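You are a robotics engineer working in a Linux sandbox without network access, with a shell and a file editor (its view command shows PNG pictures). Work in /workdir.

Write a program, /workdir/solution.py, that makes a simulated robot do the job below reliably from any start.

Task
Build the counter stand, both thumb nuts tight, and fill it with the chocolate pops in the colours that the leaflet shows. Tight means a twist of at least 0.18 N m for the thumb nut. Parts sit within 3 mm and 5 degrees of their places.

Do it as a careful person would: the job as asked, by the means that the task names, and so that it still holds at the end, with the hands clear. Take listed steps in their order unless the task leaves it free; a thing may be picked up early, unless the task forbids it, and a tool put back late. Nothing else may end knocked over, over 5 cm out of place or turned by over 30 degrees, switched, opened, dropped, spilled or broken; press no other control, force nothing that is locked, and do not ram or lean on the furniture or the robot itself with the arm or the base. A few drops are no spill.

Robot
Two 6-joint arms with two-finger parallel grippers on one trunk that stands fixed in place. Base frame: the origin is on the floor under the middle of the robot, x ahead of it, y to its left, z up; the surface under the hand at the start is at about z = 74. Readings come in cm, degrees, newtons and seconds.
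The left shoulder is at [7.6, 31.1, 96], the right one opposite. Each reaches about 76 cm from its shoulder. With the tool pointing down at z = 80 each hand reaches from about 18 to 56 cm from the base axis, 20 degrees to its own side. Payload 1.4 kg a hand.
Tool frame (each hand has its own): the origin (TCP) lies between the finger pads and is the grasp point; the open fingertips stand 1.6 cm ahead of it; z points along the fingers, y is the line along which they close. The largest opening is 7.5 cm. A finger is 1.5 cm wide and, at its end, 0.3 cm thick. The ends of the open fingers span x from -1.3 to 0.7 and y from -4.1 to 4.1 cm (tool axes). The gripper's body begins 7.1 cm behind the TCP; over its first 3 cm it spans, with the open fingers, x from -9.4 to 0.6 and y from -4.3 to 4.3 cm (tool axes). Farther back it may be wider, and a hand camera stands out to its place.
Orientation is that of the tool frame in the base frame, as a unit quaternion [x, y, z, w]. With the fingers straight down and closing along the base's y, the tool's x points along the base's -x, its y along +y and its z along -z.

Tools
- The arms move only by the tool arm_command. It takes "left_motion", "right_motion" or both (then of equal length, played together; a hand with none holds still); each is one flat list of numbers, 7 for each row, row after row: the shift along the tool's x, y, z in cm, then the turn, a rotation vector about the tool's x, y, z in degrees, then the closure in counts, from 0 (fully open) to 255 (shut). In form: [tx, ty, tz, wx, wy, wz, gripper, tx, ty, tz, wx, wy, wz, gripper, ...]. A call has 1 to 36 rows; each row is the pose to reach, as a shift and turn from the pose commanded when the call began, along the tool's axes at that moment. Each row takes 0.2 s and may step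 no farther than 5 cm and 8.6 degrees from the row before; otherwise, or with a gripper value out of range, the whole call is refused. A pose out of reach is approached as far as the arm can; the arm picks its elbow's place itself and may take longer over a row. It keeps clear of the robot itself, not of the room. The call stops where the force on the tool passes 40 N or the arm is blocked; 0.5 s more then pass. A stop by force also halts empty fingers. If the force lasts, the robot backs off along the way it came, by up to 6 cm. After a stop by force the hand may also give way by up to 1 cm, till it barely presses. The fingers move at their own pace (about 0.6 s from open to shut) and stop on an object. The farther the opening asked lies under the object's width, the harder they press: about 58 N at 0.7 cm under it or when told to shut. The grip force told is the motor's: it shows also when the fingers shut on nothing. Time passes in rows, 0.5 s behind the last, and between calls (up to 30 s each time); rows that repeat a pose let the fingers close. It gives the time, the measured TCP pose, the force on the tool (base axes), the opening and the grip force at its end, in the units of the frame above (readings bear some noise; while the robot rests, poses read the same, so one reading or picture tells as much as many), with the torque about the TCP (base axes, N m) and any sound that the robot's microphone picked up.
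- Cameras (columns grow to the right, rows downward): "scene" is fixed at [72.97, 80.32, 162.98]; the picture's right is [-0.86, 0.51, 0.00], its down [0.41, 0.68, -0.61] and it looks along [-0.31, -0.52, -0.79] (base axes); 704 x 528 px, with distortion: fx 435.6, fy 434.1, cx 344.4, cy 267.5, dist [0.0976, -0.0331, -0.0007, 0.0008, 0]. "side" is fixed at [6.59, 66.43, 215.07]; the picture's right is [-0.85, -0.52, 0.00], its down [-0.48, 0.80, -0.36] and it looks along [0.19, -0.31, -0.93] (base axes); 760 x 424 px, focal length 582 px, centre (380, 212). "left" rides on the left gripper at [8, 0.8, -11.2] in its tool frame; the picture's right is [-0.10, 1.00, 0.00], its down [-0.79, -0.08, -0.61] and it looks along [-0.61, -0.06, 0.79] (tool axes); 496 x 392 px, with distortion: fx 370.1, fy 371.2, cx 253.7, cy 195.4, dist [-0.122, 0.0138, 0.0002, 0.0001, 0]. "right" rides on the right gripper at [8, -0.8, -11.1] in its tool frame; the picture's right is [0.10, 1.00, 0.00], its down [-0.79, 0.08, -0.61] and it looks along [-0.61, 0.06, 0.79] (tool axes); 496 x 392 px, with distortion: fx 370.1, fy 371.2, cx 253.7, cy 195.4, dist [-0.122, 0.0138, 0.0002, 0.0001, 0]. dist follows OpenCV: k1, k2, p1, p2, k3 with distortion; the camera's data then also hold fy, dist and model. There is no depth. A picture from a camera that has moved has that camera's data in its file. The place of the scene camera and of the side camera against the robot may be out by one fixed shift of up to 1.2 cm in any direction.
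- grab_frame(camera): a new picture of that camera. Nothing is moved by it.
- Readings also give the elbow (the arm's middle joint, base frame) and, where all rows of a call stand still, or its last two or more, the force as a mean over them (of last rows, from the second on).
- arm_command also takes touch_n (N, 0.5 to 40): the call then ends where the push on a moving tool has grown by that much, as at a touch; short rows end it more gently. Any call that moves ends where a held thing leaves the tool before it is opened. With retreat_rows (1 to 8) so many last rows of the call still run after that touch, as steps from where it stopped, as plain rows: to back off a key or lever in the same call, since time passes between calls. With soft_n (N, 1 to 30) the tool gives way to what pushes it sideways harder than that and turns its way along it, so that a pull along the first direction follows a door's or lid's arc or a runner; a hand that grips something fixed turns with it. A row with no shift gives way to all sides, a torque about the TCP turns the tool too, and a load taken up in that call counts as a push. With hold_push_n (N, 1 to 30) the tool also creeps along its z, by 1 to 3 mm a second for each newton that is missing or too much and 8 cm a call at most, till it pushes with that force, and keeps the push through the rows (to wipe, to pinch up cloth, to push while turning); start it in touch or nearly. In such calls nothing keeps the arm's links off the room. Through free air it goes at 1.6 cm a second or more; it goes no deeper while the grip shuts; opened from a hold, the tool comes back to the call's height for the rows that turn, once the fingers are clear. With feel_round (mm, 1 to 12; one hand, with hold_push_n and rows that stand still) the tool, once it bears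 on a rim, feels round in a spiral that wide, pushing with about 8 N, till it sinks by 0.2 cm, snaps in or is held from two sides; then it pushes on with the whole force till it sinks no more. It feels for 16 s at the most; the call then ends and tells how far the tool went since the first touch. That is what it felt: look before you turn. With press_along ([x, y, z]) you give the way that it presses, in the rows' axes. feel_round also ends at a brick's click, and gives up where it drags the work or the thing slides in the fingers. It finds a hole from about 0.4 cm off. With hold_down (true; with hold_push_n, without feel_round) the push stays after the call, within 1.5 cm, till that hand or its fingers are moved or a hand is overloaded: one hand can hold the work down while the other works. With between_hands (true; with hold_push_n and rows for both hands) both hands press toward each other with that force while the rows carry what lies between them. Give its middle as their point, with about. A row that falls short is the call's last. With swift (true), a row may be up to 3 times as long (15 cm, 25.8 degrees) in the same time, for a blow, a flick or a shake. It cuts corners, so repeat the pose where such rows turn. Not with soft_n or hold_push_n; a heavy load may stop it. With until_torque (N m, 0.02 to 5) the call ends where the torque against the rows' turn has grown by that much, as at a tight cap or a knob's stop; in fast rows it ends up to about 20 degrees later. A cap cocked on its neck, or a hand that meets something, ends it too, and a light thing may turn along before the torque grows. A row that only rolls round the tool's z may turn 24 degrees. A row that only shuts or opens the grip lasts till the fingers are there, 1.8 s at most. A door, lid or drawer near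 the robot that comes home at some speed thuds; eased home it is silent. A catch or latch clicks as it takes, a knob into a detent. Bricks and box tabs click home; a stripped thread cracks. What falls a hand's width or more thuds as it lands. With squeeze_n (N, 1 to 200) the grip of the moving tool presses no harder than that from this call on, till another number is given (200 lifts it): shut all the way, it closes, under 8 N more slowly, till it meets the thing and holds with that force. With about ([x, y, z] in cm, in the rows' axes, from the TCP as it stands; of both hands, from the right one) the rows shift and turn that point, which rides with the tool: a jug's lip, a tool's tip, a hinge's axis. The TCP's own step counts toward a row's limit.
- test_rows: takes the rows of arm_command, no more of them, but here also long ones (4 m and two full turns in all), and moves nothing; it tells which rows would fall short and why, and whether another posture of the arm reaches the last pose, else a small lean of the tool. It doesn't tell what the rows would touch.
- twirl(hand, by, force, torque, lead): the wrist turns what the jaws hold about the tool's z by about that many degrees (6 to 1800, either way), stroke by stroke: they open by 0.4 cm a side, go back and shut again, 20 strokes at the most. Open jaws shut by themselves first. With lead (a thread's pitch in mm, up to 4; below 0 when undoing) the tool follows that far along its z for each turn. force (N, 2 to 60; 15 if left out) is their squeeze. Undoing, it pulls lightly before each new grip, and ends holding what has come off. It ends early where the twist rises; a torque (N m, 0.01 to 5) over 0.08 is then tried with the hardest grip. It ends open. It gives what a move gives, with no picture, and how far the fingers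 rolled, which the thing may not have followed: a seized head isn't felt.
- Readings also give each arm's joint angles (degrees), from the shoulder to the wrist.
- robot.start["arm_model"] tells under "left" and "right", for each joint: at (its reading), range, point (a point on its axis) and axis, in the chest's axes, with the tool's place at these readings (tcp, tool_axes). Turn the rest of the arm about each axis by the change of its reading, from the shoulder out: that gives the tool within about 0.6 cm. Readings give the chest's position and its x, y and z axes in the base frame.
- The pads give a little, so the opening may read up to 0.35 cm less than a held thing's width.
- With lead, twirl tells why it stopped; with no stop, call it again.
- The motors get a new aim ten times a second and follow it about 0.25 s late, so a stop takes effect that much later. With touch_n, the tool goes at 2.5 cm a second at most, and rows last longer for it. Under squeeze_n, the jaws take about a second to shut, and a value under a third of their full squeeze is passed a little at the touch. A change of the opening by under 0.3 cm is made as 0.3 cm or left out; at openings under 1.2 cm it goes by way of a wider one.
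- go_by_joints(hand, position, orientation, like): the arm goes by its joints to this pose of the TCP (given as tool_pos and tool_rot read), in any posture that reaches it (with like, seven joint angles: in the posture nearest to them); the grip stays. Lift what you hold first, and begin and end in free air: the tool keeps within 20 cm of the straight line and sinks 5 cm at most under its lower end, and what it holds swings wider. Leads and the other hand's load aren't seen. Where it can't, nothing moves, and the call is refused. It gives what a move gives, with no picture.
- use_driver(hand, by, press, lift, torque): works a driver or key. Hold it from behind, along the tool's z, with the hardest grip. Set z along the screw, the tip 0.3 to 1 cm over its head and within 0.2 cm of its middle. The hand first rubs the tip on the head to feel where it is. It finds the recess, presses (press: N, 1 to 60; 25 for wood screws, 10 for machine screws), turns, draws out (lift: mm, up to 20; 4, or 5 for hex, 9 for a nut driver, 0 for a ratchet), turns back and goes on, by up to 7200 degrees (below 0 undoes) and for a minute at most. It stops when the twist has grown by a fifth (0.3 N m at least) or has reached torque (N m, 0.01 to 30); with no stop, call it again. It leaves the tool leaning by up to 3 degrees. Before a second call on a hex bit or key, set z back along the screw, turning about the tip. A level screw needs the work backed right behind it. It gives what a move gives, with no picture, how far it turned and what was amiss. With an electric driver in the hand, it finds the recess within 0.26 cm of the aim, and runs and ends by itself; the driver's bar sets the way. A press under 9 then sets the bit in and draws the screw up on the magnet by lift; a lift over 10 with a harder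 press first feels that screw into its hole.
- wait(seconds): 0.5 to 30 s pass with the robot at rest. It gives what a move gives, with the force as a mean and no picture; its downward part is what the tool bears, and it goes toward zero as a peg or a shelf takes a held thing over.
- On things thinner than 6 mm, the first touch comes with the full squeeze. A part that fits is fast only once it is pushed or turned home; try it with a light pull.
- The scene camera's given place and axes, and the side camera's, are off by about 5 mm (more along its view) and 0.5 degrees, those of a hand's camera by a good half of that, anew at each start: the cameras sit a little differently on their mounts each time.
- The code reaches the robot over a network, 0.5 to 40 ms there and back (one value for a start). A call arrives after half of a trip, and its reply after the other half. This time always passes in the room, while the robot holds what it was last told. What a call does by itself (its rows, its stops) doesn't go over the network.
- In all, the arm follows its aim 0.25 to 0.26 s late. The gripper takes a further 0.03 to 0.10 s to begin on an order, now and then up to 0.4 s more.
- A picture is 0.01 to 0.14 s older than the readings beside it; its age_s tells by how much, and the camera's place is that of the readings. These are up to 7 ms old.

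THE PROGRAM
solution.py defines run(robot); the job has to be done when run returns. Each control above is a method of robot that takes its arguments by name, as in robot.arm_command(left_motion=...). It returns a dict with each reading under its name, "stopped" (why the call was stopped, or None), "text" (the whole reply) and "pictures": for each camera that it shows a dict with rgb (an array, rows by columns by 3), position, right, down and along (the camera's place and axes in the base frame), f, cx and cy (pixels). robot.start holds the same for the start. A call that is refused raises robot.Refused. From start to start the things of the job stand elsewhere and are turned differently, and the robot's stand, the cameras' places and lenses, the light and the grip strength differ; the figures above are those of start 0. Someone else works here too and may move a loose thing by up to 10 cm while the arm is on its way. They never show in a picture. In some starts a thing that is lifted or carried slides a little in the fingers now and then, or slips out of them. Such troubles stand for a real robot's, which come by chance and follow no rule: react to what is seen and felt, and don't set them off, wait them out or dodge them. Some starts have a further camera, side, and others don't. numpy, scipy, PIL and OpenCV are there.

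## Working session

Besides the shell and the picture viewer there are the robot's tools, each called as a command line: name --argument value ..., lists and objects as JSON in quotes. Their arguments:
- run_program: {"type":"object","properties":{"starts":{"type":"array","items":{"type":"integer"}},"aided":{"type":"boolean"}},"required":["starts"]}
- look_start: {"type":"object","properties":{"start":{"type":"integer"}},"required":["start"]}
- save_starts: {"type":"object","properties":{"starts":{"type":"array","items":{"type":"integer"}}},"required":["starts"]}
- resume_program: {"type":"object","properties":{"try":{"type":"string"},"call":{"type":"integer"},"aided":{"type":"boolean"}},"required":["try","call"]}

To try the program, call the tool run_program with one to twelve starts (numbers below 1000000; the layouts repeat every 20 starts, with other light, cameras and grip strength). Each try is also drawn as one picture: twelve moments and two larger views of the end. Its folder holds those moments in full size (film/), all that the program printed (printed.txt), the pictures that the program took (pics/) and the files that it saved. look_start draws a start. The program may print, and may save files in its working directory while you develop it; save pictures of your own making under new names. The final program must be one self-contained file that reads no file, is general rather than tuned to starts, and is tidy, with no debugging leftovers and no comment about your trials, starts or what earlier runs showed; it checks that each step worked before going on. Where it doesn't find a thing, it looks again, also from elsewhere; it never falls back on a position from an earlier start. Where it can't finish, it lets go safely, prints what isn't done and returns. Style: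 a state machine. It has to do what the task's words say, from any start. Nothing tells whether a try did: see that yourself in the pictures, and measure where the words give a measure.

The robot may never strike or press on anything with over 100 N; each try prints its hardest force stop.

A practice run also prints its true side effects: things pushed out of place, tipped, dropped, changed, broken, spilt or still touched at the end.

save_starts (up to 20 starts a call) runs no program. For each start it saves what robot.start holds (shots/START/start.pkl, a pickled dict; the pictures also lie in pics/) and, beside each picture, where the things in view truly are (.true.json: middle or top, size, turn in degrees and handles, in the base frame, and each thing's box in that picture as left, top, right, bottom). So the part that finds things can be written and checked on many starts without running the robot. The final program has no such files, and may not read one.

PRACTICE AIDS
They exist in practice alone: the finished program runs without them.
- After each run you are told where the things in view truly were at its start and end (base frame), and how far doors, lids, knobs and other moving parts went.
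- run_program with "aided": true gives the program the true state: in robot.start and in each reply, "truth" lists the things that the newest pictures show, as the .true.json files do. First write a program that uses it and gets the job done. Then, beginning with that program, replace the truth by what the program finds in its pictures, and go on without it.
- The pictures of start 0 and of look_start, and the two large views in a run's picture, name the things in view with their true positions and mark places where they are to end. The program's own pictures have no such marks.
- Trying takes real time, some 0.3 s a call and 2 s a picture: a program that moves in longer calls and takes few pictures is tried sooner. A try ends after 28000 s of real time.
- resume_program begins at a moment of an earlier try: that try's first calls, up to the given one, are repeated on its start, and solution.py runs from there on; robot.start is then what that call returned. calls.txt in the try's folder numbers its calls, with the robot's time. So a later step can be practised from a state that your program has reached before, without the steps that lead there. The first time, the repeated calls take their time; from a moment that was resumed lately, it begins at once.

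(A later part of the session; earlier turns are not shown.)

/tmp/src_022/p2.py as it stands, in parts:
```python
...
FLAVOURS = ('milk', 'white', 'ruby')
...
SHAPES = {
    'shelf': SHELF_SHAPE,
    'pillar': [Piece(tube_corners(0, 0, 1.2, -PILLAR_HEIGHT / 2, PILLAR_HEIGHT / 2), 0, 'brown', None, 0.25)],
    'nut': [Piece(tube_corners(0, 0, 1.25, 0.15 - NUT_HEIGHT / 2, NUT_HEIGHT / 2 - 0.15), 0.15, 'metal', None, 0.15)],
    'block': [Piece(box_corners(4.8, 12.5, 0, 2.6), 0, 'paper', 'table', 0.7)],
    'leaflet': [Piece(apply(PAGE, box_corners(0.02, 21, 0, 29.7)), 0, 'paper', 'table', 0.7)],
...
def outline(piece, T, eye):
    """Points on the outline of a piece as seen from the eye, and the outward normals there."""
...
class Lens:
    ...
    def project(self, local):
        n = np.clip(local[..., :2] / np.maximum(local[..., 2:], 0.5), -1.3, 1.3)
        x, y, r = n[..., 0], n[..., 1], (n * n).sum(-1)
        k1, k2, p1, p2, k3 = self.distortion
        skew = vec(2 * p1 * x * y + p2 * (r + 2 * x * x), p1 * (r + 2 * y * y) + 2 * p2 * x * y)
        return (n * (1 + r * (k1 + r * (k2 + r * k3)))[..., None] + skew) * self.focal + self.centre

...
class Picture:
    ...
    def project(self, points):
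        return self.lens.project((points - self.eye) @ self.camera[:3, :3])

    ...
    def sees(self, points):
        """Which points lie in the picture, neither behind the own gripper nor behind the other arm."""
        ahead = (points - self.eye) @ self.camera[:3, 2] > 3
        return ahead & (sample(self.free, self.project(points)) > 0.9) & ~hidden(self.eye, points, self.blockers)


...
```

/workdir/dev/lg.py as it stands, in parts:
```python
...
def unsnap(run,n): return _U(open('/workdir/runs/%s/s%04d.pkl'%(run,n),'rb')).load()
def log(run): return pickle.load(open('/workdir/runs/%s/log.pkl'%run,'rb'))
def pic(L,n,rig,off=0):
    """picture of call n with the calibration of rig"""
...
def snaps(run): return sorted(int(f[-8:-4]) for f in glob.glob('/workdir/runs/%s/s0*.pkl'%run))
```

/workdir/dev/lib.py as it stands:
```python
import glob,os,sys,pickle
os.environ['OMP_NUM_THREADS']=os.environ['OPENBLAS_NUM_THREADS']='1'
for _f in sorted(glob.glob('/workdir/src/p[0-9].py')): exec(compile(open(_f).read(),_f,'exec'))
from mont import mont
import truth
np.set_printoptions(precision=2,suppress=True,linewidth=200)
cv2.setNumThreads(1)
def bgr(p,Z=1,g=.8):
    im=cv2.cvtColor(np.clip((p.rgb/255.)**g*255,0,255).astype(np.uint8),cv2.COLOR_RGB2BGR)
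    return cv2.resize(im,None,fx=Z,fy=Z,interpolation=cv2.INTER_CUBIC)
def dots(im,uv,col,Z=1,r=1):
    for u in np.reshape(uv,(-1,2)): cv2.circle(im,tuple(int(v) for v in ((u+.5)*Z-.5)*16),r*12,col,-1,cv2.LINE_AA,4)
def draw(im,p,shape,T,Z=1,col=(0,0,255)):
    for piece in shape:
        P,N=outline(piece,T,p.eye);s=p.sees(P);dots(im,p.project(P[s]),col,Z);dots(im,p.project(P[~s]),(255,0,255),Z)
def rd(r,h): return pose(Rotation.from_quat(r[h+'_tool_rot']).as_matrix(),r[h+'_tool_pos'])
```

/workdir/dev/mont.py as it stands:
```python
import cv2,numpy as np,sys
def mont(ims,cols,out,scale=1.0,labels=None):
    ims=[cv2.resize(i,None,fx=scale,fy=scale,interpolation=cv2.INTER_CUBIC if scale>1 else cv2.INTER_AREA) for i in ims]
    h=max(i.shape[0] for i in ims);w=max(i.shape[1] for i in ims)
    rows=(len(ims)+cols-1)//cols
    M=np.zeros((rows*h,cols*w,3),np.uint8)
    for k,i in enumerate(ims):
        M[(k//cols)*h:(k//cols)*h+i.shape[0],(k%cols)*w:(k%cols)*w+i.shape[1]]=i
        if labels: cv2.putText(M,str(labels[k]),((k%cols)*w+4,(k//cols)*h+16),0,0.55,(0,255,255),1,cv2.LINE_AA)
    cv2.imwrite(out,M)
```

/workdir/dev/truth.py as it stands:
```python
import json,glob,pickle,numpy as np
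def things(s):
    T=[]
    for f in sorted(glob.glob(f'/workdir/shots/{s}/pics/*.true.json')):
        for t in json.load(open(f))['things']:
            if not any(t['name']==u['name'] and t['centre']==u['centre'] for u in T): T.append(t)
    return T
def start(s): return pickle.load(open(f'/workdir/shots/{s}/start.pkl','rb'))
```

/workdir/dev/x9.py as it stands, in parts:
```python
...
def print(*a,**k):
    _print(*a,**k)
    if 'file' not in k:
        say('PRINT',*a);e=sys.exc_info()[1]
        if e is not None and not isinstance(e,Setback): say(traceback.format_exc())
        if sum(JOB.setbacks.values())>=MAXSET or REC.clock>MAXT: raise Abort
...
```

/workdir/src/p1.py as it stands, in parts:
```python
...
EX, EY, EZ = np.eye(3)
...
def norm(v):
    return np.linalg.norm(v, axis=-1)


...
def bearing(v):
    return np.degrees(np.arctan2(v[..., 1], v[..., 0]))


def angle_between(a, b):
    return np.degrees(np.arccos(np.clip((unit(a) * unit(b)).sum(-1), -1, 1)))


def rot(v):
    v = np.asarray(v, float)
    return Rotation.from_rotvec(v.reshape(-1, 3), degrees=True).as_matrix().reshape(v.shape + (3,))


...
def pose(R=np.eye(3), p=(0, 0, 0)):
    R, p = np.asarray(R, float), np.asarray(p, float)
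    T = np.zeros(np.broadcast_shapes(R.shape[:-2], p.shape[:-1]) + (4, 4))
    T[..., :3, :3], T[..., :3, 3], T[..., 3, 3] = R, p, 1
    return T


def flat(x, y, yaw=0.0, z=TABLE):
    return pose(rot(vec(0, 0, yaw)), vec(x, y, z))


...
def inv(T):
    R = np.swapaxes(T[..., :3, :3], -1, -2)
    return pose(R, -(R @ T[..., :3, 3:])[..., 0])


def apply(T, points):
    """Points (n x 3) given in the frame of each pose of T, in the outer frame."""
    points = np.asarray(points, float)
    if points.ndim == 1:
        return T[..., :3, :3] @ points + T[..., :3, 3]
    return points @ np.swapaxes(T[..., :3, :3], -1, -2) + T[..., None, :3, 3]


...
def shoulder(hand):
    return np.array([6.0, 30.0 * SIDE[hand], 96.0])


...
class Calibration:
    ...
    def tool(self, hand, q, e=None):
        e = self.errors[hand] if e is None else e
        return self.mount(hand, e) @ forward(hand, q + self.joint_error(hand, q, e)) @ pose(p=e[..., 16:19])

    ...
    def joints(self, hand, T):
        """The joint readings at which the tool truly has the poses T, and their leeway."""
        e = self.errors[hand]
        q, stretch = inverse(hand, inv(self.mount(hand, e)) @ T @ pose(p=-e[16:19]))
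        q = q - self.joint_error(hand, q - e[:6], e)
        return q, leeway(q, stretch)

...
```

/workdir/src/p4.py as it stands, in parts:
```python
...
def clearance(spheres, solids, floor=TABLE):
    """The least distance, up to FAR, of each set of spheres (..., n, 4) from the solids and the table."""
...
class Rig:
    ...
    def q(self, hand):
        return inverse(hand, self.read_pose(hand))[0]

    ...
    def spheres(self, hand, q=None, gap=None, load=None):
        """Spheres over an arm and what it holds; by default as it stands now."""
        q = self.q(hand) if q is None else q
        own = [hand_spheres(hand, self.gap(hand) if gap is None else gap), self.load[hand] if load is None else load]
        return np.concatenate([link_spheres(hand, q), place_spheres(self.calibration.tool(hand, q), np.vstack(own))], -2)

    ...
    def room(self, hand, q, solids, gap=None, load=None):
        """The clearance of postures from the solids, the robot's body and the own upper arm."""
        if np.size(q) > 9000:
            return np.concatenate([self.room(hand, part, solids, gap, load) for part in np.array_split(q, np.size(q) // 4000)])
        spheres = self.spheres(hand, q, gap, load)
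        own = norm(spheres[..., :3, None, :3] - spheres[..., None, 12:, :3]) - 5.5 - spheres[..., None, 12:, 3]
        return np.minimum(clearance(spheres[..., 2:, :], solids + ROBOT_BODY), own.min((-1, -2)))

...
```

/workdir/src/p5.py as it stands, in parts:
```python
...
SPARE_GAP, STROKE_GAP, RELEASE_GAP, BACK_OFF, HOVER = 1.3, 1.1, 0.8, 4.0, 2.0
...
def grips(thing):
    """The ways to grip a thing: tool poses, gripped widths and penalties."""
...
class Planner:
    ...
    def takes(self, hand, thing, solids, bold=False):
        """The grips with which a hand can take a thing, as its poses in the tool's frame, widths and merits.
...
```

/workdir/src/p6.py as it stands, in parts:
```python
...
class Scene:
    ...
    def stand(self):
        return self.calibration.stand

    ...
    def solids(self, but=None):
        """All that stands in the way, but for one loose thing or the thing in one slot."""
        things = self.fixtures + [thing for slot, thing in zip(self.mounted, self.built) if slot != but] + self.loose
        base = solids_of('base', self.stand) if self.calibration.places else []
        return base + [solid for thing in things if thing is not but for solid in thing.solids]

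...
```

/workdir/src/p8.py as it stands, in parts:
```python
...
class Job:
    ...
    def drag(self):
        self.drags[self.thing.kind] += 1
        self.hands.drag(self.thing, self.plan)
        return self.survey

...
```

View /workdir/v/a.png

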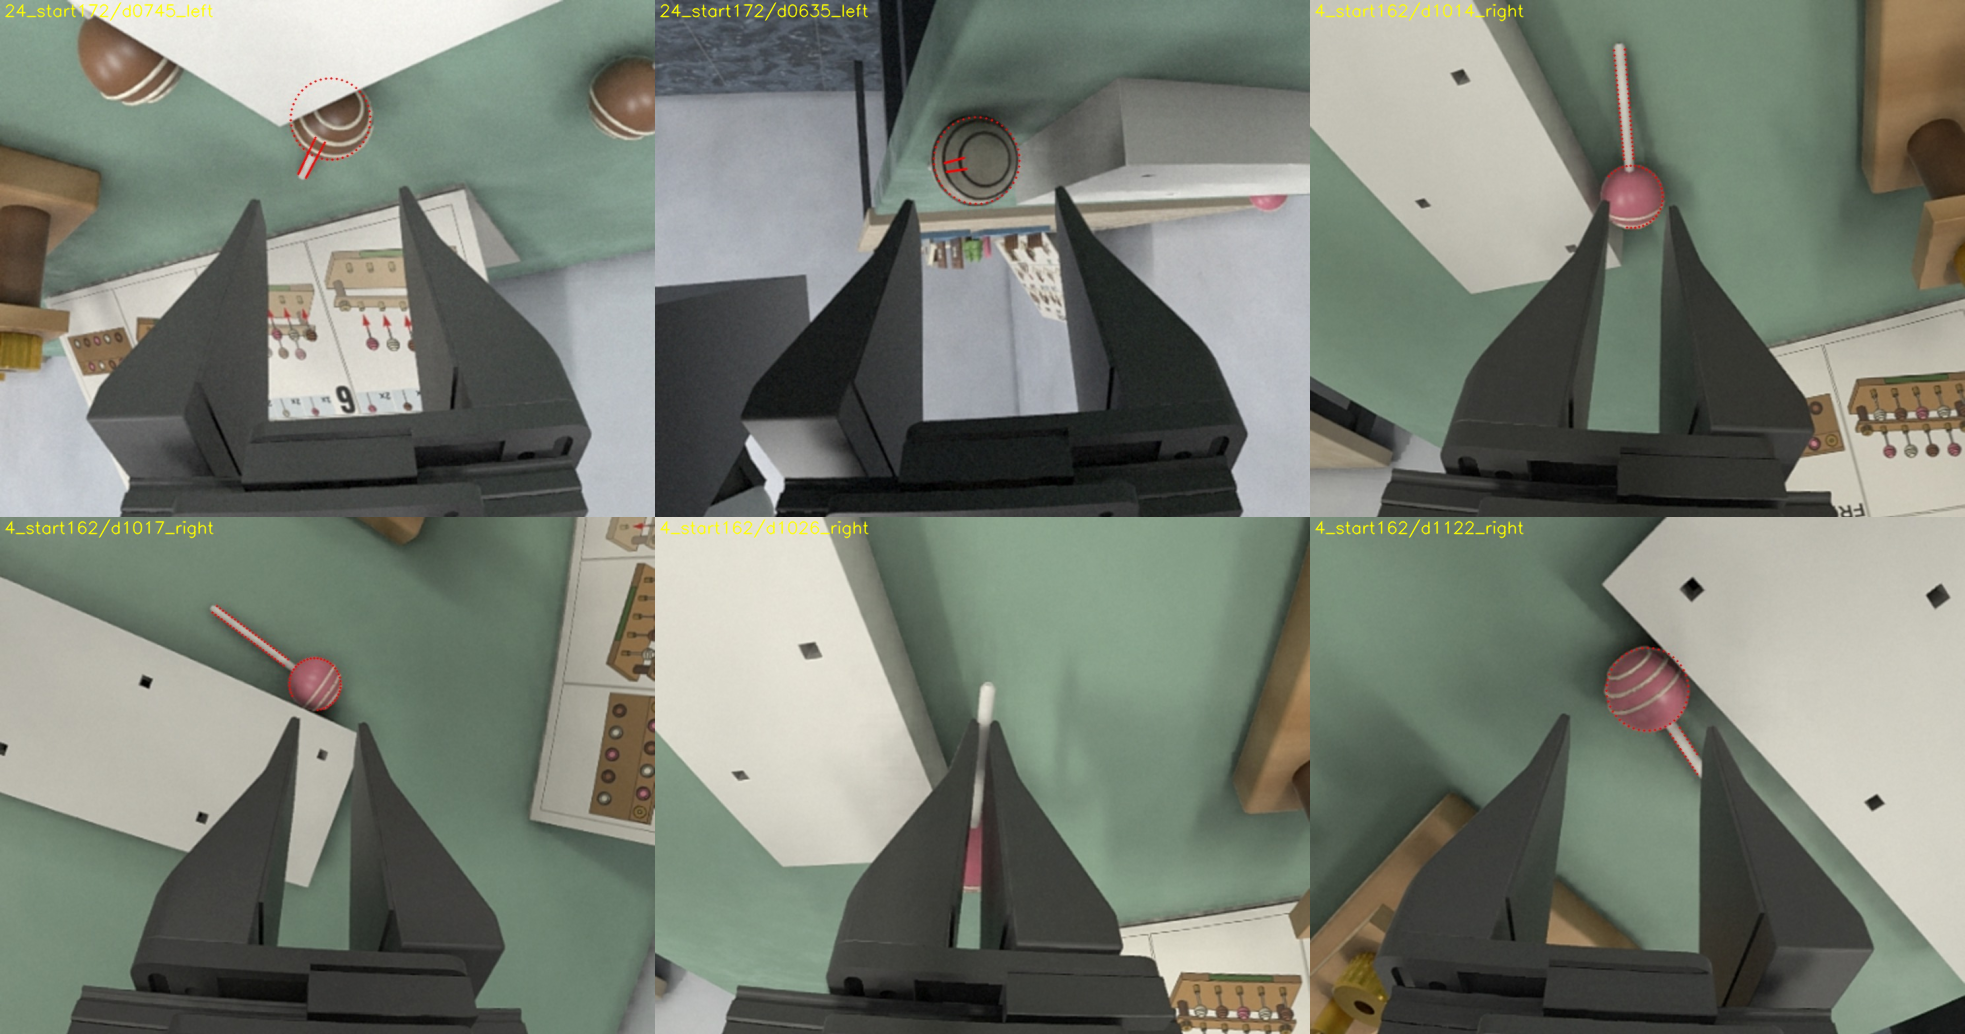

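```bash
cd /workdir/dev; cat > tmp.py <<'E'
from lg import *
np.set_printoptions(precision=2,suppress=True,linewidth=200)
run,s,n='024_start172',741,746
L=log(run);j=unsnap(run,s);h=j.plan.hand
for t in j.scene.fixtures: print(t.kind,t.point,bearing(t.pose[:3,0]))
print('stand',j.scene.stand[:3,3],bearing(j.scene.stand[:3,0]))
tr=L[745][2].get('truth');print([(t.get('name'),t.get('middle'),t.get('size'),t.get('turn')) for t in tr] if tr else L[745][2].keys())
p=pic(L,745,j.rig)
im=cv2.resize(bgr(p),None,fx=2,fy=2)
for t in j.scene.fixtures+j.scene.loose:
    if t.kind in SHAPES:
        for piece in SHAPES[t.kind]:
            P,N=outline(piece,t.pose,p.eye)
            for v in p.project(P[p.sees(P)]): cv2.circle(im,tuple(int(x*2) for x in v),1,(0,0,255),-1)
cv2.imwrite('/workdir/v/a.png',im)
j.rig.reply=L[n][2]
S=j.rig.spheres(h);d=clearance(S[:,None],j.scene.solids(j.thing));k=np.argsort(d)[:5];print(k,d[k],S[k],apply(inv(j.rig.tool(h)),S[k,:3]))
E
python tmp.py
```

```text
leaflet [64.76 38.72 74.36] -4.9193581766650505
rest [30.16 33.89 74.  ] 0.03375097136567836
block [40.89 -2.32 74.19] -89.34074821683767
block [40.19 62.78 73.86] -89.4208365777663
stand [48.95 30.01 74.  ] 10.226699735138233
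[('stand base', None, [30.0, 14.0, 9.4], None), ('stand shelf', None, [29.6, 4.0, 2.8], None), ('wooden pillar', None, [2.4, 2.4, 5.0], None), ('wooden pillar', None, [2.4, 2.4, 5.0], None), ('milk chocolate pop', None, [3.1, 2.9, 8.9], None), ('white chocolate pop', None, [3.1, 2.9, 8.9], None), ('ruby chocolate pop', None, [3.1, 2.9, 8.9], None), ('milk chocolate pop', None, [3.1, 2.9, 8.9], None), ('white chocolate pop', None, [3.1, 2.9, 8.9], None), ('ruby chocolate pop', None, [3.1, 2.9, 8.9], None), ('milk chocolate pop', None, [3.1, 2.9, 8.9], None), ('white chocolate pop', None, [3.1, 2.9, 8.9], None), ('ruby chocolate pop', None, [3.1, 2.9, 8.9], None), ('thumb nut', None, [2.9, 2.8, 1.6], None), ('thumb nut', None, [2.9, 2.8, 1.6], None), ('drying block', None, [9.6, 25.0, 2.6], None)]
[23 17 31 16 22] [1.07 1.26 1.28 1.69 1.75] [[53.79 58.12 77.2   0.21]
 [54.13 58.   76.67  0.16]
 [53.38 58.26 77.88  0.27]
 [54.49 57.79 76.97  0.16]
 [54.3  57.82 77.62  0.21]] [[ 0.5  -2.34  0.8 ]
 [ 0.52 -2.29  1.44]
 [ 0.45 -2.4   0.  ]
 [ 0.01 -2.29  1.44]
 [-0.23 -2.34  0.8 ]]
```

View /workdir/v/a.png

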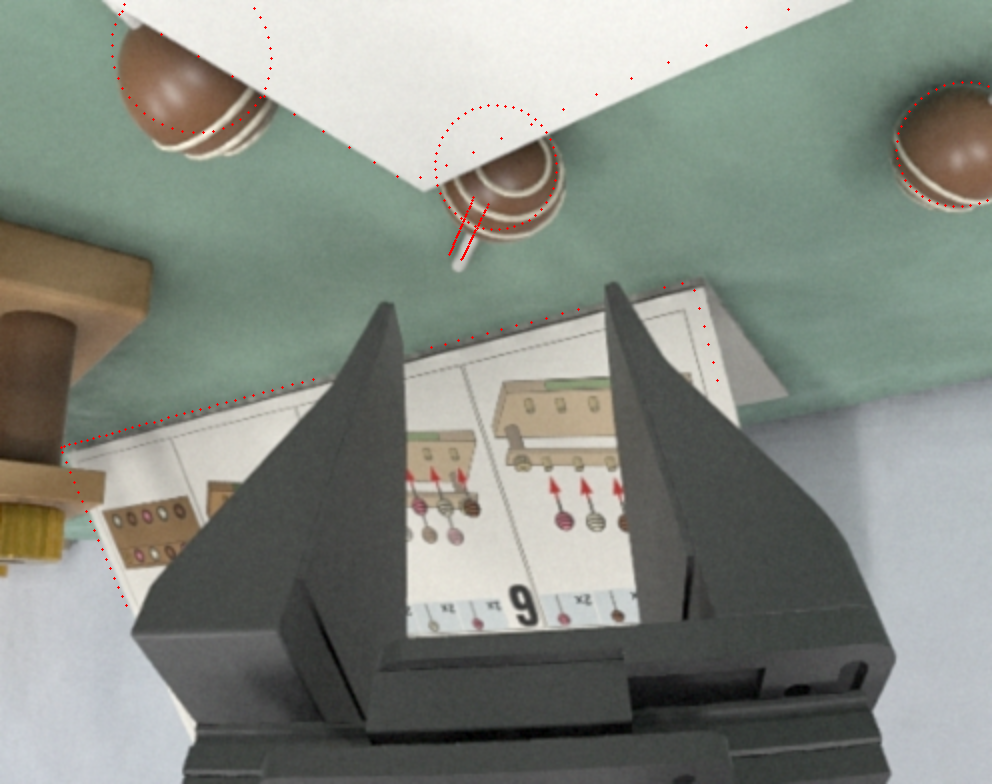

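```bash
cd /workdir/dev; cat > tmp2.py <<'E'
from lg import *
L=log('024_start172')
for n in (0,100,400,630,745,800,1270):
    for k in range(n,n+30):
        tr=L[k][2].get('truth') if k<len(L) else None
        b=[{a:t[a] for a in t if a in('top','turn_deg','centre','pos','at','turn','yaw')} or t for t in tr or [] if 'block' in t['name']]
        if b: print(k,b);break
E
python tmp2.py | cut -c1-500; grep -n "STOCK\|STATE survey" ../runs/024_start172/dbg.txt | cut -c1-420;  grep -n "def match_box" -A24 ../src/p3.py; grep -n "def fit_thing" -B1 -A30 ../src/p2.py ../src/p3.py | cut -c1-170
```

```text
15 [{'centre': [41.5, -2.5, 75.3], 'yaw': -90.0}]
115 [{'centre': [41.5, 62.5, 75.3], 'yaw': -90.0}]
409 [{'centre': [41.5, -2.5, 75.3], 'yaw': -90.0}]
630 [{'centre': [41.5, -2.5, 75.3], 'yaw': -90.0}]
745 [{'centre': [41.5, 62.5, 75.3], 'yaw': -90.0}]
800 [{'centre': [42.5, 62.2, 75.3], 'yaw': -89.0}]
1273 [{'centre': [41.5, -2.5, 75.3], 'yaw': -90.0}]
19:[45 72s] STATE survey None
34:[87 136s] STOCK [('shelf', [30.2, 33.9, 75.6], 1.0), ('ruby', [53.7, -15.8, 75.7], 0.77), ('ruby', [50.5, 7.3, 75.6], 0.78), ('nut', [39.1, 10.1, 74.9], 0.84), ('white', [41.0, 50.5, 75.5], 0.77), ('ruby', [39.7, -21.0, 75.6], 0.79), ('milk', [48.0, 56.3, 75.6], 0.53), ('milk', [60.8, 68.6, 75.6], 0.64), ('nut', [35.9, 43.7, 74.8], 0.86), ('milk', [55.2, 58.7, 75.4], 0.59), ('white', [41.2, 79.3, 75.4], 0.74), ('p
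669:[645 1099s] STATE survey ('white', 4.2, -2.7)
686:[694 1169s] STOCK [('ruby', [53.8, -15.9, 75.6], 0.81), ('white', [41.2, 79.2, 75.4], 0.75), ('milk', [48.0, 56.7, 75.2], 0.54), ('white', [40.9, 50.4, 75.4], 0.79), ('milk', [60.7, 69.0, 75.5], 0.62), ('ruby', [50.4, 7.3, 75.6], 0.85), ('white', [25.1, -2.4, 75.4], 0.75), ('milk', [55.1, 58.9, 75.2], 0.68)] 2783 ['milk'] ppsnnrwmrwmrmw
749:[752 1273s] STATE survey ('milk', 4.2, 2.7)
773:[822 1386s] STOCK [('ruby', [50.3, 7.3, 75.7], 0.78), ('ruby', [53.8, -15.8, 75.5], 0.81), ('white', [41.2, 79.0, 75.3], 0.75), ('white', [40.9, 50.4, 75.5], 0.78), ('milk', [48.0, 56.3, 75.6], 0.41), ('milk', [60.7, 68.6, 75.5], 0.55), ('milk', [55.4, 58.6, 75.5], 0.49)] 2712 [] ppsnnrwmrwmrmw
86:def match_box(pictures, view, paint, half_x, half_y, height, count=1):
87-    """The poses, on the table, of up to count boxes whose top has the given paint."""
88-    colour, seen = view.lay(pictures, paint, height)
89-    evidence, found = (2 * colour[..., 0] - 1) * (seen > 0.1), []
90-    for _ in range(count):
91-        score, T = view.match(evidence, rectangle(half_x, half_y), half_y + 3, np.arange(-90, 90, 3))
92-        if score > 0.55:
93-            found.append(T)
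94-            evidence[(np.abs(apply(inv(T), view.points(0))[..., :2]) < [half_x + 1, half_y + 1]).all(-1)] = -1
95-    return found
96-
97-
98-def match_leaflet(pictures, view):
99-    """The pose of the leaflet, from where its lower edge meets the table, and how well it matches."""
100-    def edge(x, y):
101-        page, flank = (x > 0.2) & (np.abs(y) < 20.5), (np.abs(y) > 22) & (np.abs(y) < 29) & (x > -2.5)
102-        return 1.0 * (page & (x < 1.8)) - ((x < -0.5) & (x > -1.5) & (np.abs(y) < 22) | flank & (x < 1.5))
103-
104-    paper, seen = view.lay(pictures, lambda p: p.colour('paper'), 0.3)
105-    return view.match((2 * paper[..., 0] - 1) * (seen > 0.1), edge, 30, np.arange(-45, 45, 2))
106-
107-
108-def nearest_views(pictures, point, count=5):
109-    showing = [p for p in pictures if p.sees(point[None])[0]]
110-    return sorted(showing, key=lambda p: norm(p.eye - point))[:count]
../src/p2.py-363-
../src/p2.py:364:def fit_thing(pictures, shape, T, doubt, reach=8, guess=None):
../src/p2.py-365-    """The pose of a shape, near T with the covariance doubt, that best explains the pictures.
../src/p2.py-366-
../src/p2.py-367-    The support holds, per picture and piece, the numbers of agreeing and of visible outline points.
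../src/p2.py-368-    """
../src/p2.py-369-    start, prior, T = T, np.linalg.inv(doubt), T if guess is None else guess
../src/p2.py-370-    for round_, pixels in enumerate(narrowing(reach)):
../src/p2.py-371-        found = [find_edges(p, shape, T, pixels, vote=round_ == 0) for p in pictures]
../src/p2.py-372-        slopes = [np.hstack([edge_slopes(e, T[:3, 3]), edge_slopes(e, p.eye)]) for e, p in zip(found, pictures)]
../src/p2.py-373-        step = np.zeros(6)
../src/p2.py-374-        for tolerance in (pixels, pixels / 2, pixels / 4):
../src/p2.py-375-            parts = [edge_equations(e, J, p.doubt, tolerance, step) for e, J, p in zip(found, slopes, pictures)]
../src/p2.py-376-            H = prior + sum(part[0] for part in parts)
../src/p2.py-377-            step = np.linalg.solve(H, prior @ twist_to(T, start) + sum(part[1] for part in parts))
../src/p2.py-378-        T = twisted(T, step)
../src/p2.py-379-    support = [[np.bincount(e.piece, part[2], len(shape)), np.bincount(e.piece, minlength=len(shape))]
../src/p2.py-380-               for e, part in zip(found, parts)]
../src/p2.py-381-    return Fit(T, np.linalg.inv(H), np.array(support, float).transpose(0, 2, 1))
../src/p2.py-382-
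../src/p2.py-383-
../src/p2.py-384-def fit_camera(picture, shape, T, reach):
../src/p2.py-385-    """Moves a picture's camera so that a shape at T fits it.
../src/p2.py-386-
../src/p2.py-387-    Gives the pose that the edges alone ask for, its information matrix and the agreement of each edge.
../src/p2.py-388-    """
../src/p2.py-389-    start, prior = picture.camera, np.linalg.inv(picture.doubt)
../src/p2.py-390-    for round_, pixels in enumerate(narrowing(reach)):
../src/p2.py-391-        edges = find_edges(picture, shape, T, pixels, vote=round_ == 0)
../src/p2.py-392-        step = np.zeros(6)
../src/p2.py-393-        for tolerance in (pixels, pixels / 2, pixels / 4):
../src/p2.py-394-            H, g, agree = edge_equations(edges, -edge_slopes(edges, picture.eye), np.zeros((0, 0)), tolerance, step)
```

```bash
cd /workdir/dev; cat > tmp.py <<'E'
from lg import *
np.set_printoptions(precision=2,suppress=True,linewidth=200)
for d in sorted(glob.glob('/workdir/runs/024_*')):
    run=d.split('/')[-1];L=log(run);S=snaps(run)
    s=S[1];j=unsnap(run,s);tr={}
    for k in range(s):
        for t in L[k][2].get('truth') or []:
            if 'block' in t['name'] : tr[round(t['centre'][1]/10)]=t
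            if 'base' in t['name']: base=t
    B=flat(*base['centre'][:2],base['yaw']-90)
    if B[:3,0]@j.scene.stand[:3,0]<0: B=B@pose(rot(180*EZ))
    out=[]
    for t in j.scene.fixtures:
        if t.kind=='block':
            T=B@inv(j.scene.stand)@t.pose
            b=min(tr.values(),key=lambda b:norm(b['centre'][:2]-T[:2,3]))
            out+=[b['centre'][:2],(T[:3,3]-b['centre']+1.3*EZ),round(float((bearing(T[:3,0])-b['yaw']+90)%180-90),1)]
    print(run,*out)
E
python tmp.py; grep -n "'block'" ../src/p2.py; grep -n "def box_piece\|def box(" -A14 ../src/p2.py; grep -n "def find_edges" -A48 ../src/p2.py
```

```text
024_start160 [38.7, -16.8] [-0.11  0.03  0.14] 0.1 [41.5, 52.5] [ 0.12  0.04 -0.02] -0.3
024_start161 [46.5, -22.5] [-0.22 -0.09  0.12] -0.4 [46.5, 42.5] [0.13 0.01 0.14] -0.5
024_start162 [47.3, 55.4] [-0.18  0.    0.07] 0.3 [46.5, -12.5] [ 0.22 -0.01  0.14] 0.3
024_start163 [41.5, 62.5] [-0.28  0.15  0.01] 0.0 [43.5, -4.7] [ 0.17 -0.15  0.04] 0.7
024_start166 [46.5, -7.5] [-0.18 -0.1   0.3 ] -0.3 [46.5, 57.5] [0.11 0.08 0.07] -0.3
024_start169 [51.5, -17.5] [-0.27 -0.1   0.09] -0.5 [51.5, 47.5] [ 0.19 -0.07  0.14] -0.4
024_start171 [36.5, 67.5] [-0.13  0.06 -0.06] 0.0 [42.4, 3.5] [0.03 0.05 0.17] -0.2
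024_start172 [41.5, 62.5] [-0.07  0.05 -0.06] 0.2 [41.5, -2.5] [ 0.1  -0.06  0.2 ] 0.2
024_start176 [36.5, 2.5] [ 0.01 -0.09  0.06] -0.1 [36.5, 67.5] [-0.01  0.04 -0.  ] -0.1
024_start177 [46.5, -17.5] [ 0.01 -0.09  0.09] -0.1 [46.5, 47.5] [0.04 0.14 0.  ] 0.1
024_start178 [41.5, -17.5] [ 0.14 -0.24  0.02] 0.3 [41.5, 47.5] [-0.08  0.02  0.03] 0.2
024_start179 [41.5, -22.5] [-0.01  0.01  0.07] 0.0 [50.8, 42.4] [-0.    0.13 -0.  ] -0.3
46:    'block': [Piece(box_corners(4.8, 12.5, 0, 2.6), 0, 'paper', 'table', 0.7)],
301:def find_edges(picture, shape, T, reach, vote=False):
302-    """For each visible outline point of a shape, how many pixels outward its edge is seen.
303-
304-    With vote, the points first agree on one shift of the whole outline.
305-    """
306-    steps = np.arange(-reach - 3, reach + 3.01, 0.5)
307-    inner = np.arange(6, len(steps) - 6)
308-    rims, rows = [outline(piece, T, picture.eye) for piece in shape], []
309-    for index, (piece, (points, normals)) in enumerate(zip(shape, rims)):
310-        shown = picture.sees(points)
311-        for other, rim in zip(shape, rims):
312-            behind_ball = piece.colour == 'stick' and other is shape[0]
313-            if behind_ball or other is not piece and other.ground == piece.ground == 'table':
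314-                shown &= ~in_hull(picture.project(rim[0]), picture.project(points), 3)
315-        points, normals = points[shown], normals[shown]
316-        uv = picture.project(points)
317-        ahead = (picture.project(points + 0.02 * normals) - uv) / 0.02
318-        line = uv[:, None] + unit(ahead)[:, None] * steps[:, None]
319-        rgb, match = profile(picture, piece, line, inner, normals @ T[:3, 2] * np.sign((picture.eye - T[:3, 3]) @ T[:3, 2]))
320-        contrast = norm(rgb[:, inner + 2] - rgb[:, inner - 2])
321-        rows.append((points, normals, ahead, rgb, match, contrast, np.full(len(points), index)))
322-    points, normals, ahead, rgb, match, contrast, piece = (np.concatenate(column) for column in zip(*rows))
323-    score = match * contrast / (contrast + 30)
324-    each, expected, width = np.arange(len(points)), np.zeros(len(points)), 2.0 * reach
325-    if vote and len(points):
326-        shifts = grid(*[np.arange(-reach, reach + 1)] * 2)
327-        offsets = shifts[norm(shifts) <= reach] @ unit(ahead).T
328-        votes = ndimage.maximum_filter1d(score, 5, axis=1)[each, np.rint(2 * (offsets + reach)).astype(int)]
329-        expected, width = offsets[np.argmax(votes.sum(1) * (1 - 0.2 * np.mean(offsets ** 2, 1) / reach ** 2))], 4.0
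330-    best = np.argmax(score * np.exp(-((steps[inner] - expected[:, None]) / width) ** 2), 1)
331-    window = rgb[each[:, None], inner[best, None] + np.arange(-4, 5)]
332-    step = window[:, 0] - window[:, -1]
333-    share = np.einsum('nkc,nc->nk', window[:, 1:-1] - window[:, -1:], step) / ((step ** 2).sum(1)[:, None] + 1e-6)
334-    offset = steps[inner[best]] + 0.5 * np.clip(share, -0.2, 1.2).sum(1) - 1.5
335-    found = (match[each, best] > 0.2) & (contrast[each, best] > 9)
336-    return Edges(points, normals, norm(ahead), offset, found, piece)
337-
338-
339-def edge_slopes(edges, origin):
340-    """Pixels by which each edge moves outward per unit of a twist of the thing about origin."""
341-    turn = np.radians(np.cross(edges.points - origin, edges.normals))
342-    return np.hstack([turn, edges.normals]) * edges.scale[:, None]
343-
344-
345-def edge_equations(edges, slopes, slack, tolerance, guess):
346-    """Normal equations for the first six unknowns; the others, with covariance slack, drop out."""
347-    J = np.hstack([slopes, edges.piece[:, None] == 0, edges.piece[:, None] > 0])
348-    prior = np.zeros((J.shape[1],) * 2)
349-    prior[6:-2, 6:-2], prior[-2:, -2:] = np.linalg.inv(slack), np.eye(2) / EDGE_BIAS ** 2
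```

```bash
cd /workdir/dev; cat > tmp.py <<'E'
from lg import *
import lib,re
np.set_printoptions(precision=2,suppress=True,linewidth=200)
for d in sorted(glob.glob('/workdir/runs/02[24]_*')):
  run=d.split('/')[-1]
  st=[int(m) for m in re.findall(r'\[(\d+) \d+s\] STOCK',open(d+'/dbg.txt').read())][1:]
  if not st: continue
  L=log(run);S=snaps(run)
  for s in st:
    if s not in S: continue
    j=unsnap(run,s);tr={}
    for k in range(s):
        for t in L[k][2].get('truth') or []:
            if 'block' in t['name'] : tr[t['centre'][1]>20]=t
            if 'base' in t['name']: base=t
    B=flat(*base['centre'][:2],base['yaw']-90)
    if B[:3,0]@j.scene.stand[:3,0]<0: B=B@pose(rot(180*EZ))
    out=[]
    for t in j.scene.fixtures:
        if t.kind=='block':
            T=B@inv(j.scene.stand)@t.pose
            b=min(tr.values(),key=lambda b:norm(b['centre'][:2]-T[:2,3]))
            out+=[b['centre'][:2],(T[:3,3]-b['centre']+1.3*EZ),round(float((bearing(T[:3,0])-b['yaw']+90)%180-90),1)]
    print(run,s,*out)
E
python tmp.py
```

```text
022_start145 150 [41.5, 72.5] [0.01 0.09 0.04] -0.0 [41.5, 7.5] [ 0.   -0.01  0.15] 0.0
022_start145 757 [41.5, 72.5] [-0.25  0.1   0.16] 0.3 [41.5, 7.5] [-0.01  0.03  0.05] 0.3
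022_start148 171 [45.8, 44.2] [-0.3   0.07  0.16] 0.6 [46.5, -17.5] [ 0.25 -0.09  0.15] 0.3
022_start148 231 [45.8, 44.2] [-0.24  0.08  0.08] 0.6 [46.5, -17.5] [ 0.25 -0.07  0.13] 0.4
022_start148 620 [46.5, -17.5] [-0.2   0.01  0.09] -0.3 [45.8, 44.2] [-0.05  0.08  0.03] -0.2
022_start148 687 [46.5, -17.5] [-0.16  0.    0.22] -0.1 [45.8, 44.2] [0.03 0.14 0.1 ] -0.1
022_start150 221 [46.5, 42.5] [-0.06  0.01  0.17] 0.1 [46.5, -22.5] [ 0.02 -0.17  0.08] 0.1
022_start151 171 [42.4, 3.5] [0.08 0.12 0.15] -0.1 [36.5, 67.5] [-0.11  0.13 -0.1 ] 0.4
022_start151 551 [36.5, 67.5] [ 0.15  0.09 -0.07] -0.1 [42.4, 3.5] [-0.24  0.08  0.06] -0.7
022_start151 969 [36.5, 67.5] [-0.08  0.05  0.11] -0.1 [42.4, 3.5] [-0.07  0.07  0.11] -0.5
022_start153 900 [41.5, 62.5] [-0.27  0.05  0.16] 0.4 [41.6, -2.1] [0.23 0.   0.12] 0.7
022_start154 158 [48.3, -6.3] [-0.03 -0.04  0.11] -0.2 [46.5, 57.5] [-0.05  0.06  0.08] -0.1
022_start156 254 [36.5, 67.5] [-0.11 -0.01  0.19] -0.1 [36.5, 2.5] [-0.01  0.03  0.14] 0.0
022_start156 326 [36.5, 2.5] [0.07 0.01 0.07] 0.1 [36.5, 67.5] [-0.04  0.12  0.09] 0.0
022_start156 370 [36.5, 67.5] [0.06 0.08 0.01] -0.2 [36.5, 2.5] [0.   0.02 0.16] -0.0
022_start156 420 [36.5, 67.5] [-0.01  0.03  0.1 ] -0.1 [36.5, 2.5] [-0.02  0.01  0.15] -0.1
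022_start156 470 [36.5, 67.5] [-0.12  0.05  0.14] 0.1 [36.5, 2.5] [ 0.03 -0.07  0.01] 0.0
022_start156 533 [36.5, 67.5] [-0.05  0.04  0.21] 0.1 [36.5, 2.5] [ 0.   -0.09  0.05] 0.0
022_start157 205 [46.5, 47.5] [0.04 0.06 0.04] 0.0 [46.5, -17.5] [ 0.01 -0.11  0.07] -0.2
022_start157 562 [46.5, -17.5] [ 0.04 -0.02  0.02] -0.0 [46.5, 47.5] [-0.06  0.09 -0.03] 0.1
022_start158 460 [41.5, -17.5] [-0.05 -0.14 -0.43] -0.0 [41.5, 47.5] [-0.14  0.08  0.09] 0.5
024_start162 178 [46.5, -12.5] [ 0.27 -0.09  0.12] 0.3 [47.3, 55.4] [-0.18  0.    0.19] 0.4
024_start166 747 [46.5, 57.5] [-0.12  0.3  -0.07] 0.2 [46.5, -7.5] [ 0.15 -0.01  0.11] 0.3
024_start166 967 [46.5, -7.5] [ 0.15 -0.14  0.11] 0.2 [46.5, 57.5] [-0.07  0.08 -0.03] 0.2
024_start171 901 [36.5, 67.5] [ 0.02 -0.06 -0.01] 0.0 [42.4, 3.5] [ 0.03 -0.08  0.1 ] -0.7
024_start172 694 [41.5, -2.5] [0.08 0.05 0.19] 0.3 [41.5, 62.5] [-0.22  0.15 -0.14] 0.2
024_start172 822 [42.5, 62.2] [-0.45 -0.06  0.03] 0.2 [41.5, -2.5] [ 0.21 -0.05  0.09] 0.6
024_start176 275 [36.5, 67.5] [-0.08  0.01  0.01] 0.1 [36.5, 2.5] [-0.05 -0.    0.21] -0.1
024_start177 195 [46.5, 47.5] [-0.09  0.14 -0.03] 0.2 [46.5, -17.5] [ 0.02 -0.11  0.17] 0.1
024_start177 261 [46.5, 47.5] [-0.06  0.03  0.05] 0.1 [46.5, -17.5] [ 0.06 -0.1   0.05] -0.0
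```

```bash
cd /workdir/runs/024_start166; grep -E "PLAN|PRINT|STOCK|gap left \(0,|gap right \(0," dbg.txt | awk -F'[[ ]' '$2>=665' | cut -c1-330; ls d067* d068[0-1]* d114[0-6]*
```

```text
[671 1111s] PLAN milk [59.18 28.03 75.57] left 27.05  w 3.00 tilt 16 69
[679 1134s]   gap left (0, 5) 2.88 7.60
[680 1136s] PRINT pick: stopped in row 6 (left hand): the held thing left the tool
[747 1256s] STOCK [('white', [62.8, -1.8, 75.5], 0.8), ('white', [67.7, 52.9, 75.5], 0.79), ('milk', [58.4, 28.0, 75.4], 0.55), ('milk', [41.3, 45.8, 75.4], 0.6), ('milk', [71.5, 51.5, 75.3], 0.61), ('ruby', [34.5, -0.7, 75.8], 0.67)] 2379 ['milk'] ppsnnrrwmwmmwr
[747 1256s] PLAN milk [58.43 27.96 75.41] left 21.50  w 3.00 tilt 42 45
[752 1282s] PRINT pick: the milk lies otherwise than planned for
[752 1282s] PLAN milk [58.99 28.24 75.38] left 17.67  w 3.00 tilt 17 81
[758 1298s]   gap left (0, 5) 2.92 6.30
[792 1342s] PLAN white [62.82 -1.82 75.47] right 34.79  w 3.00 tilt 52 44
[799 1355s]   gap right (0, 5) 2.99 4.30
[844 1420s] PLAN milk [41.33 45.81 75.37] left 22.72  w 3.00 tilt 35 79
[851 1440s]   gap left (0, 5) 2.88 9.60
[897 1505s] PRINT choose: no milk can be taken
[967 1632s] STOCK [('ruby', [34.6, -0.8, 75.5], 0.8), ('milk', [71.7, 51.4, 75.3], 0.65), ('white', [68.0, 52.7, 75.3], 0.83)] 2467 ['milk'] ppsnnrrwmwmmwr
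[967 1632s] PRINT choose: no milk can be taken
[1029 1750s] STOCK [('ruby', [34.5, -0.7, 75.6], 0.8), ('white', [67.6, 52.7, 75.7], 0.7), ('milk', [71.0, 51.2, 75.9], 0.56), ('white', [67.2, 52.1, 76.4], 0.82)] 2432 [] ppsnnrrwmwmmwr
[1029 1750s] PLAN milk [71.03 51.25 75.87] left 44.53 relay w 3.00 tilt 49 7
[1039 1789s]   gap left (0, 5) 2.84 9.80
[1057 1812s] PLAN milk [46.8   7.43 75.77] left 38.92  w 3.00 tilt 52 30
[1064 1825s]   gap left (0, 5) 2.95 7.10
[1109 1888s] PLAN white [67.56 52.65 75.69] left 43.34 relay w 3.00 tilt 58 21
[1121 1925s]   gap left (0, 5) 2.92 7.40
[1134 1944s] PLAN white [29.48 73.85 75.9 ] left 38.61  w 3.00 tilt 52 34
[1142 1958s]   gap left (0, 5) 2.92 5.50
[1146 1964s] PRINT put: stopped in row 7 (left hand): the held thing left the tool
[1208 2052s] STOCK [('white', [31.3, 70.8, 75.7], 0.79), ('ruby', [34.6, -0.9, 75.6], 0.77)] 2461 [] ppsnnrrwmwmmwr
[1208 2052s] PLAN white [31.34 70.81 75.68] left 38.85  w 3.00 tilt 52 30
[1217 2084s]   gap left (0, 5) 2.92 6.70
[1255 2131s] PLAN ruby [34.6  -0.87 75.62] left 22.99  w 3.00 tilt 52 42
[1265 2156s]   gap left (0, 5) 2.95 7.30
[1310 2232s] PRINT The stand is built and filled.
d0671_left.jpg
d0671_right.jpg
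d0676_left.jpg
d1145_left.jpgls: cannot access 'd068[0-1]*': No such file or directory
```

```bash
cd /workdir/dev; cat > tmp.py <<'E'
from lg import *
import lib,time
np.set_printoptions(precision=2,suppress=True,linewidth=200)
run='024_start166';L=log(run);print(snaps(run)[-22:])
for s in (897,967):
    j=unsnap(run,s);j.rig.reply=[l[2] for l in L[:s+1] if 'left_tool_pos' in l[2]][-1]
    t=[t for t in j.scene.loose if t.kind=='milk'][0];print('milk',t.point,t.pose[:3,2],'dist',norm((t.point-shoulder('left'))[:2]))
    print([(x.kind,x.point,x.pose[:3,2] if x.kind in FLAVOURS else bearing(x.pose[:3,0])) for x in j.scene.loose+j.scene.fixtures])
    tools,w,pen=grips(t);q,m=j.rig.calibration.joints('left',tools)
    ok=m>1;print(len(tools),ok.sum())
    for name,S in (('all',j.scene.solids(t)+t.solids),('no loose',[s for x in j.scene.fixtures for s in x.solids]),('none',[])):
        r=np.array([j.rig.room('left',q[k],S,w[k]+SPARE_GAP) for k in np.flatnonzero(ok)])
        print(name,np.sort(r)[::-1][:10])
    k=np.flatnonzero(ok);print(np.c_[m[k],w[k],pen[k],angle_between(tools[k,:3,2],-EZ)][:14])
    print('bold',len(j.planner.takes('left',t,j.scene.solids(t),True)[0]),'drag',[j.planner.drag(t,j.scene.solids(t)) is not None for _ in range(3)],j.drags)
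E
python tmp.py; ls ../runs/024_start166/d09[0-6]* | tr '\n' ' ' | sed 's/..\/runs\/024_start166\///g'
```

```text
[386, 406, 527, 539, 575, 585, 627, 636, 671, 680, 686, 747, 752, 761, 792, 802, 844, 854, 897, 903, 967, 971]
milk [71.53 51.5  75.32] [ 0.15 -0.97  0.18] dist 68.972189916416
[('white', array([67.7 , 52.9 , 75.46]), array([ 0.92, -0.36,  0.16])), ('milk', array([71.53, 51.5 , 75.32]), array([ 0.15, -0.97,  0.18])), ('ruby', array([34.47, -0.71, 75.78]), array([-0.96,  0.19,  0.2 ])), ('leaflet', array([69.56, 24.41, 74.34]), np.float64(4.877401107982119)), ('rest', array([33.61, 25.91, 74.  ]), np.float64(5.875286260337717)), ('block', array([45.16, 57.59, 73.93]), np.float64(-90.00902674254387)), ('block', array([45.2 , -7.72, 74.11]), np.float64(-89.8583846767825))]
1066 0
all []
no loose []
none []
[]
bold 0 drag [False, False, False] Counter()
milk [71.73 51.39 75.34] [ 0.15 -0.97  0.18] dist 69.12664579943807
[('ruby', array([34.56, -0.79, 75.52]), array([-0.97,  0.17,  0.17])), ('milk', array([71.73, 51.39, 75.34]), array([ 0.15, -0.97,  0.18])), ('white', array([67.97, 52.75, 75.35]), array([ 0.92, -0.36,  0.16])), ('leaflet', array([69.81, 24.32, 74.3 ]), np.float64(4.533515571178988)), ('rest', array([33.61, 25.91, 74.  ]), np.float64(5.875286260337717)), ('block', array([45.25, -7.78, 74.11]), np.float64(-90.0315248189683)), ('block', array([45.31, 57.44, 73.97]), np.float64(-90.06827067922497))]
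1254 1
all [-2.78]
no loose [-2.78]
none [-2.78]
[[10.68  3.    1.32 65.26]]
bold 0 drag [False, False, False] Counter()ls: cannot access '../runs/024_start166/d09[0-6]*': No such file or directory
```

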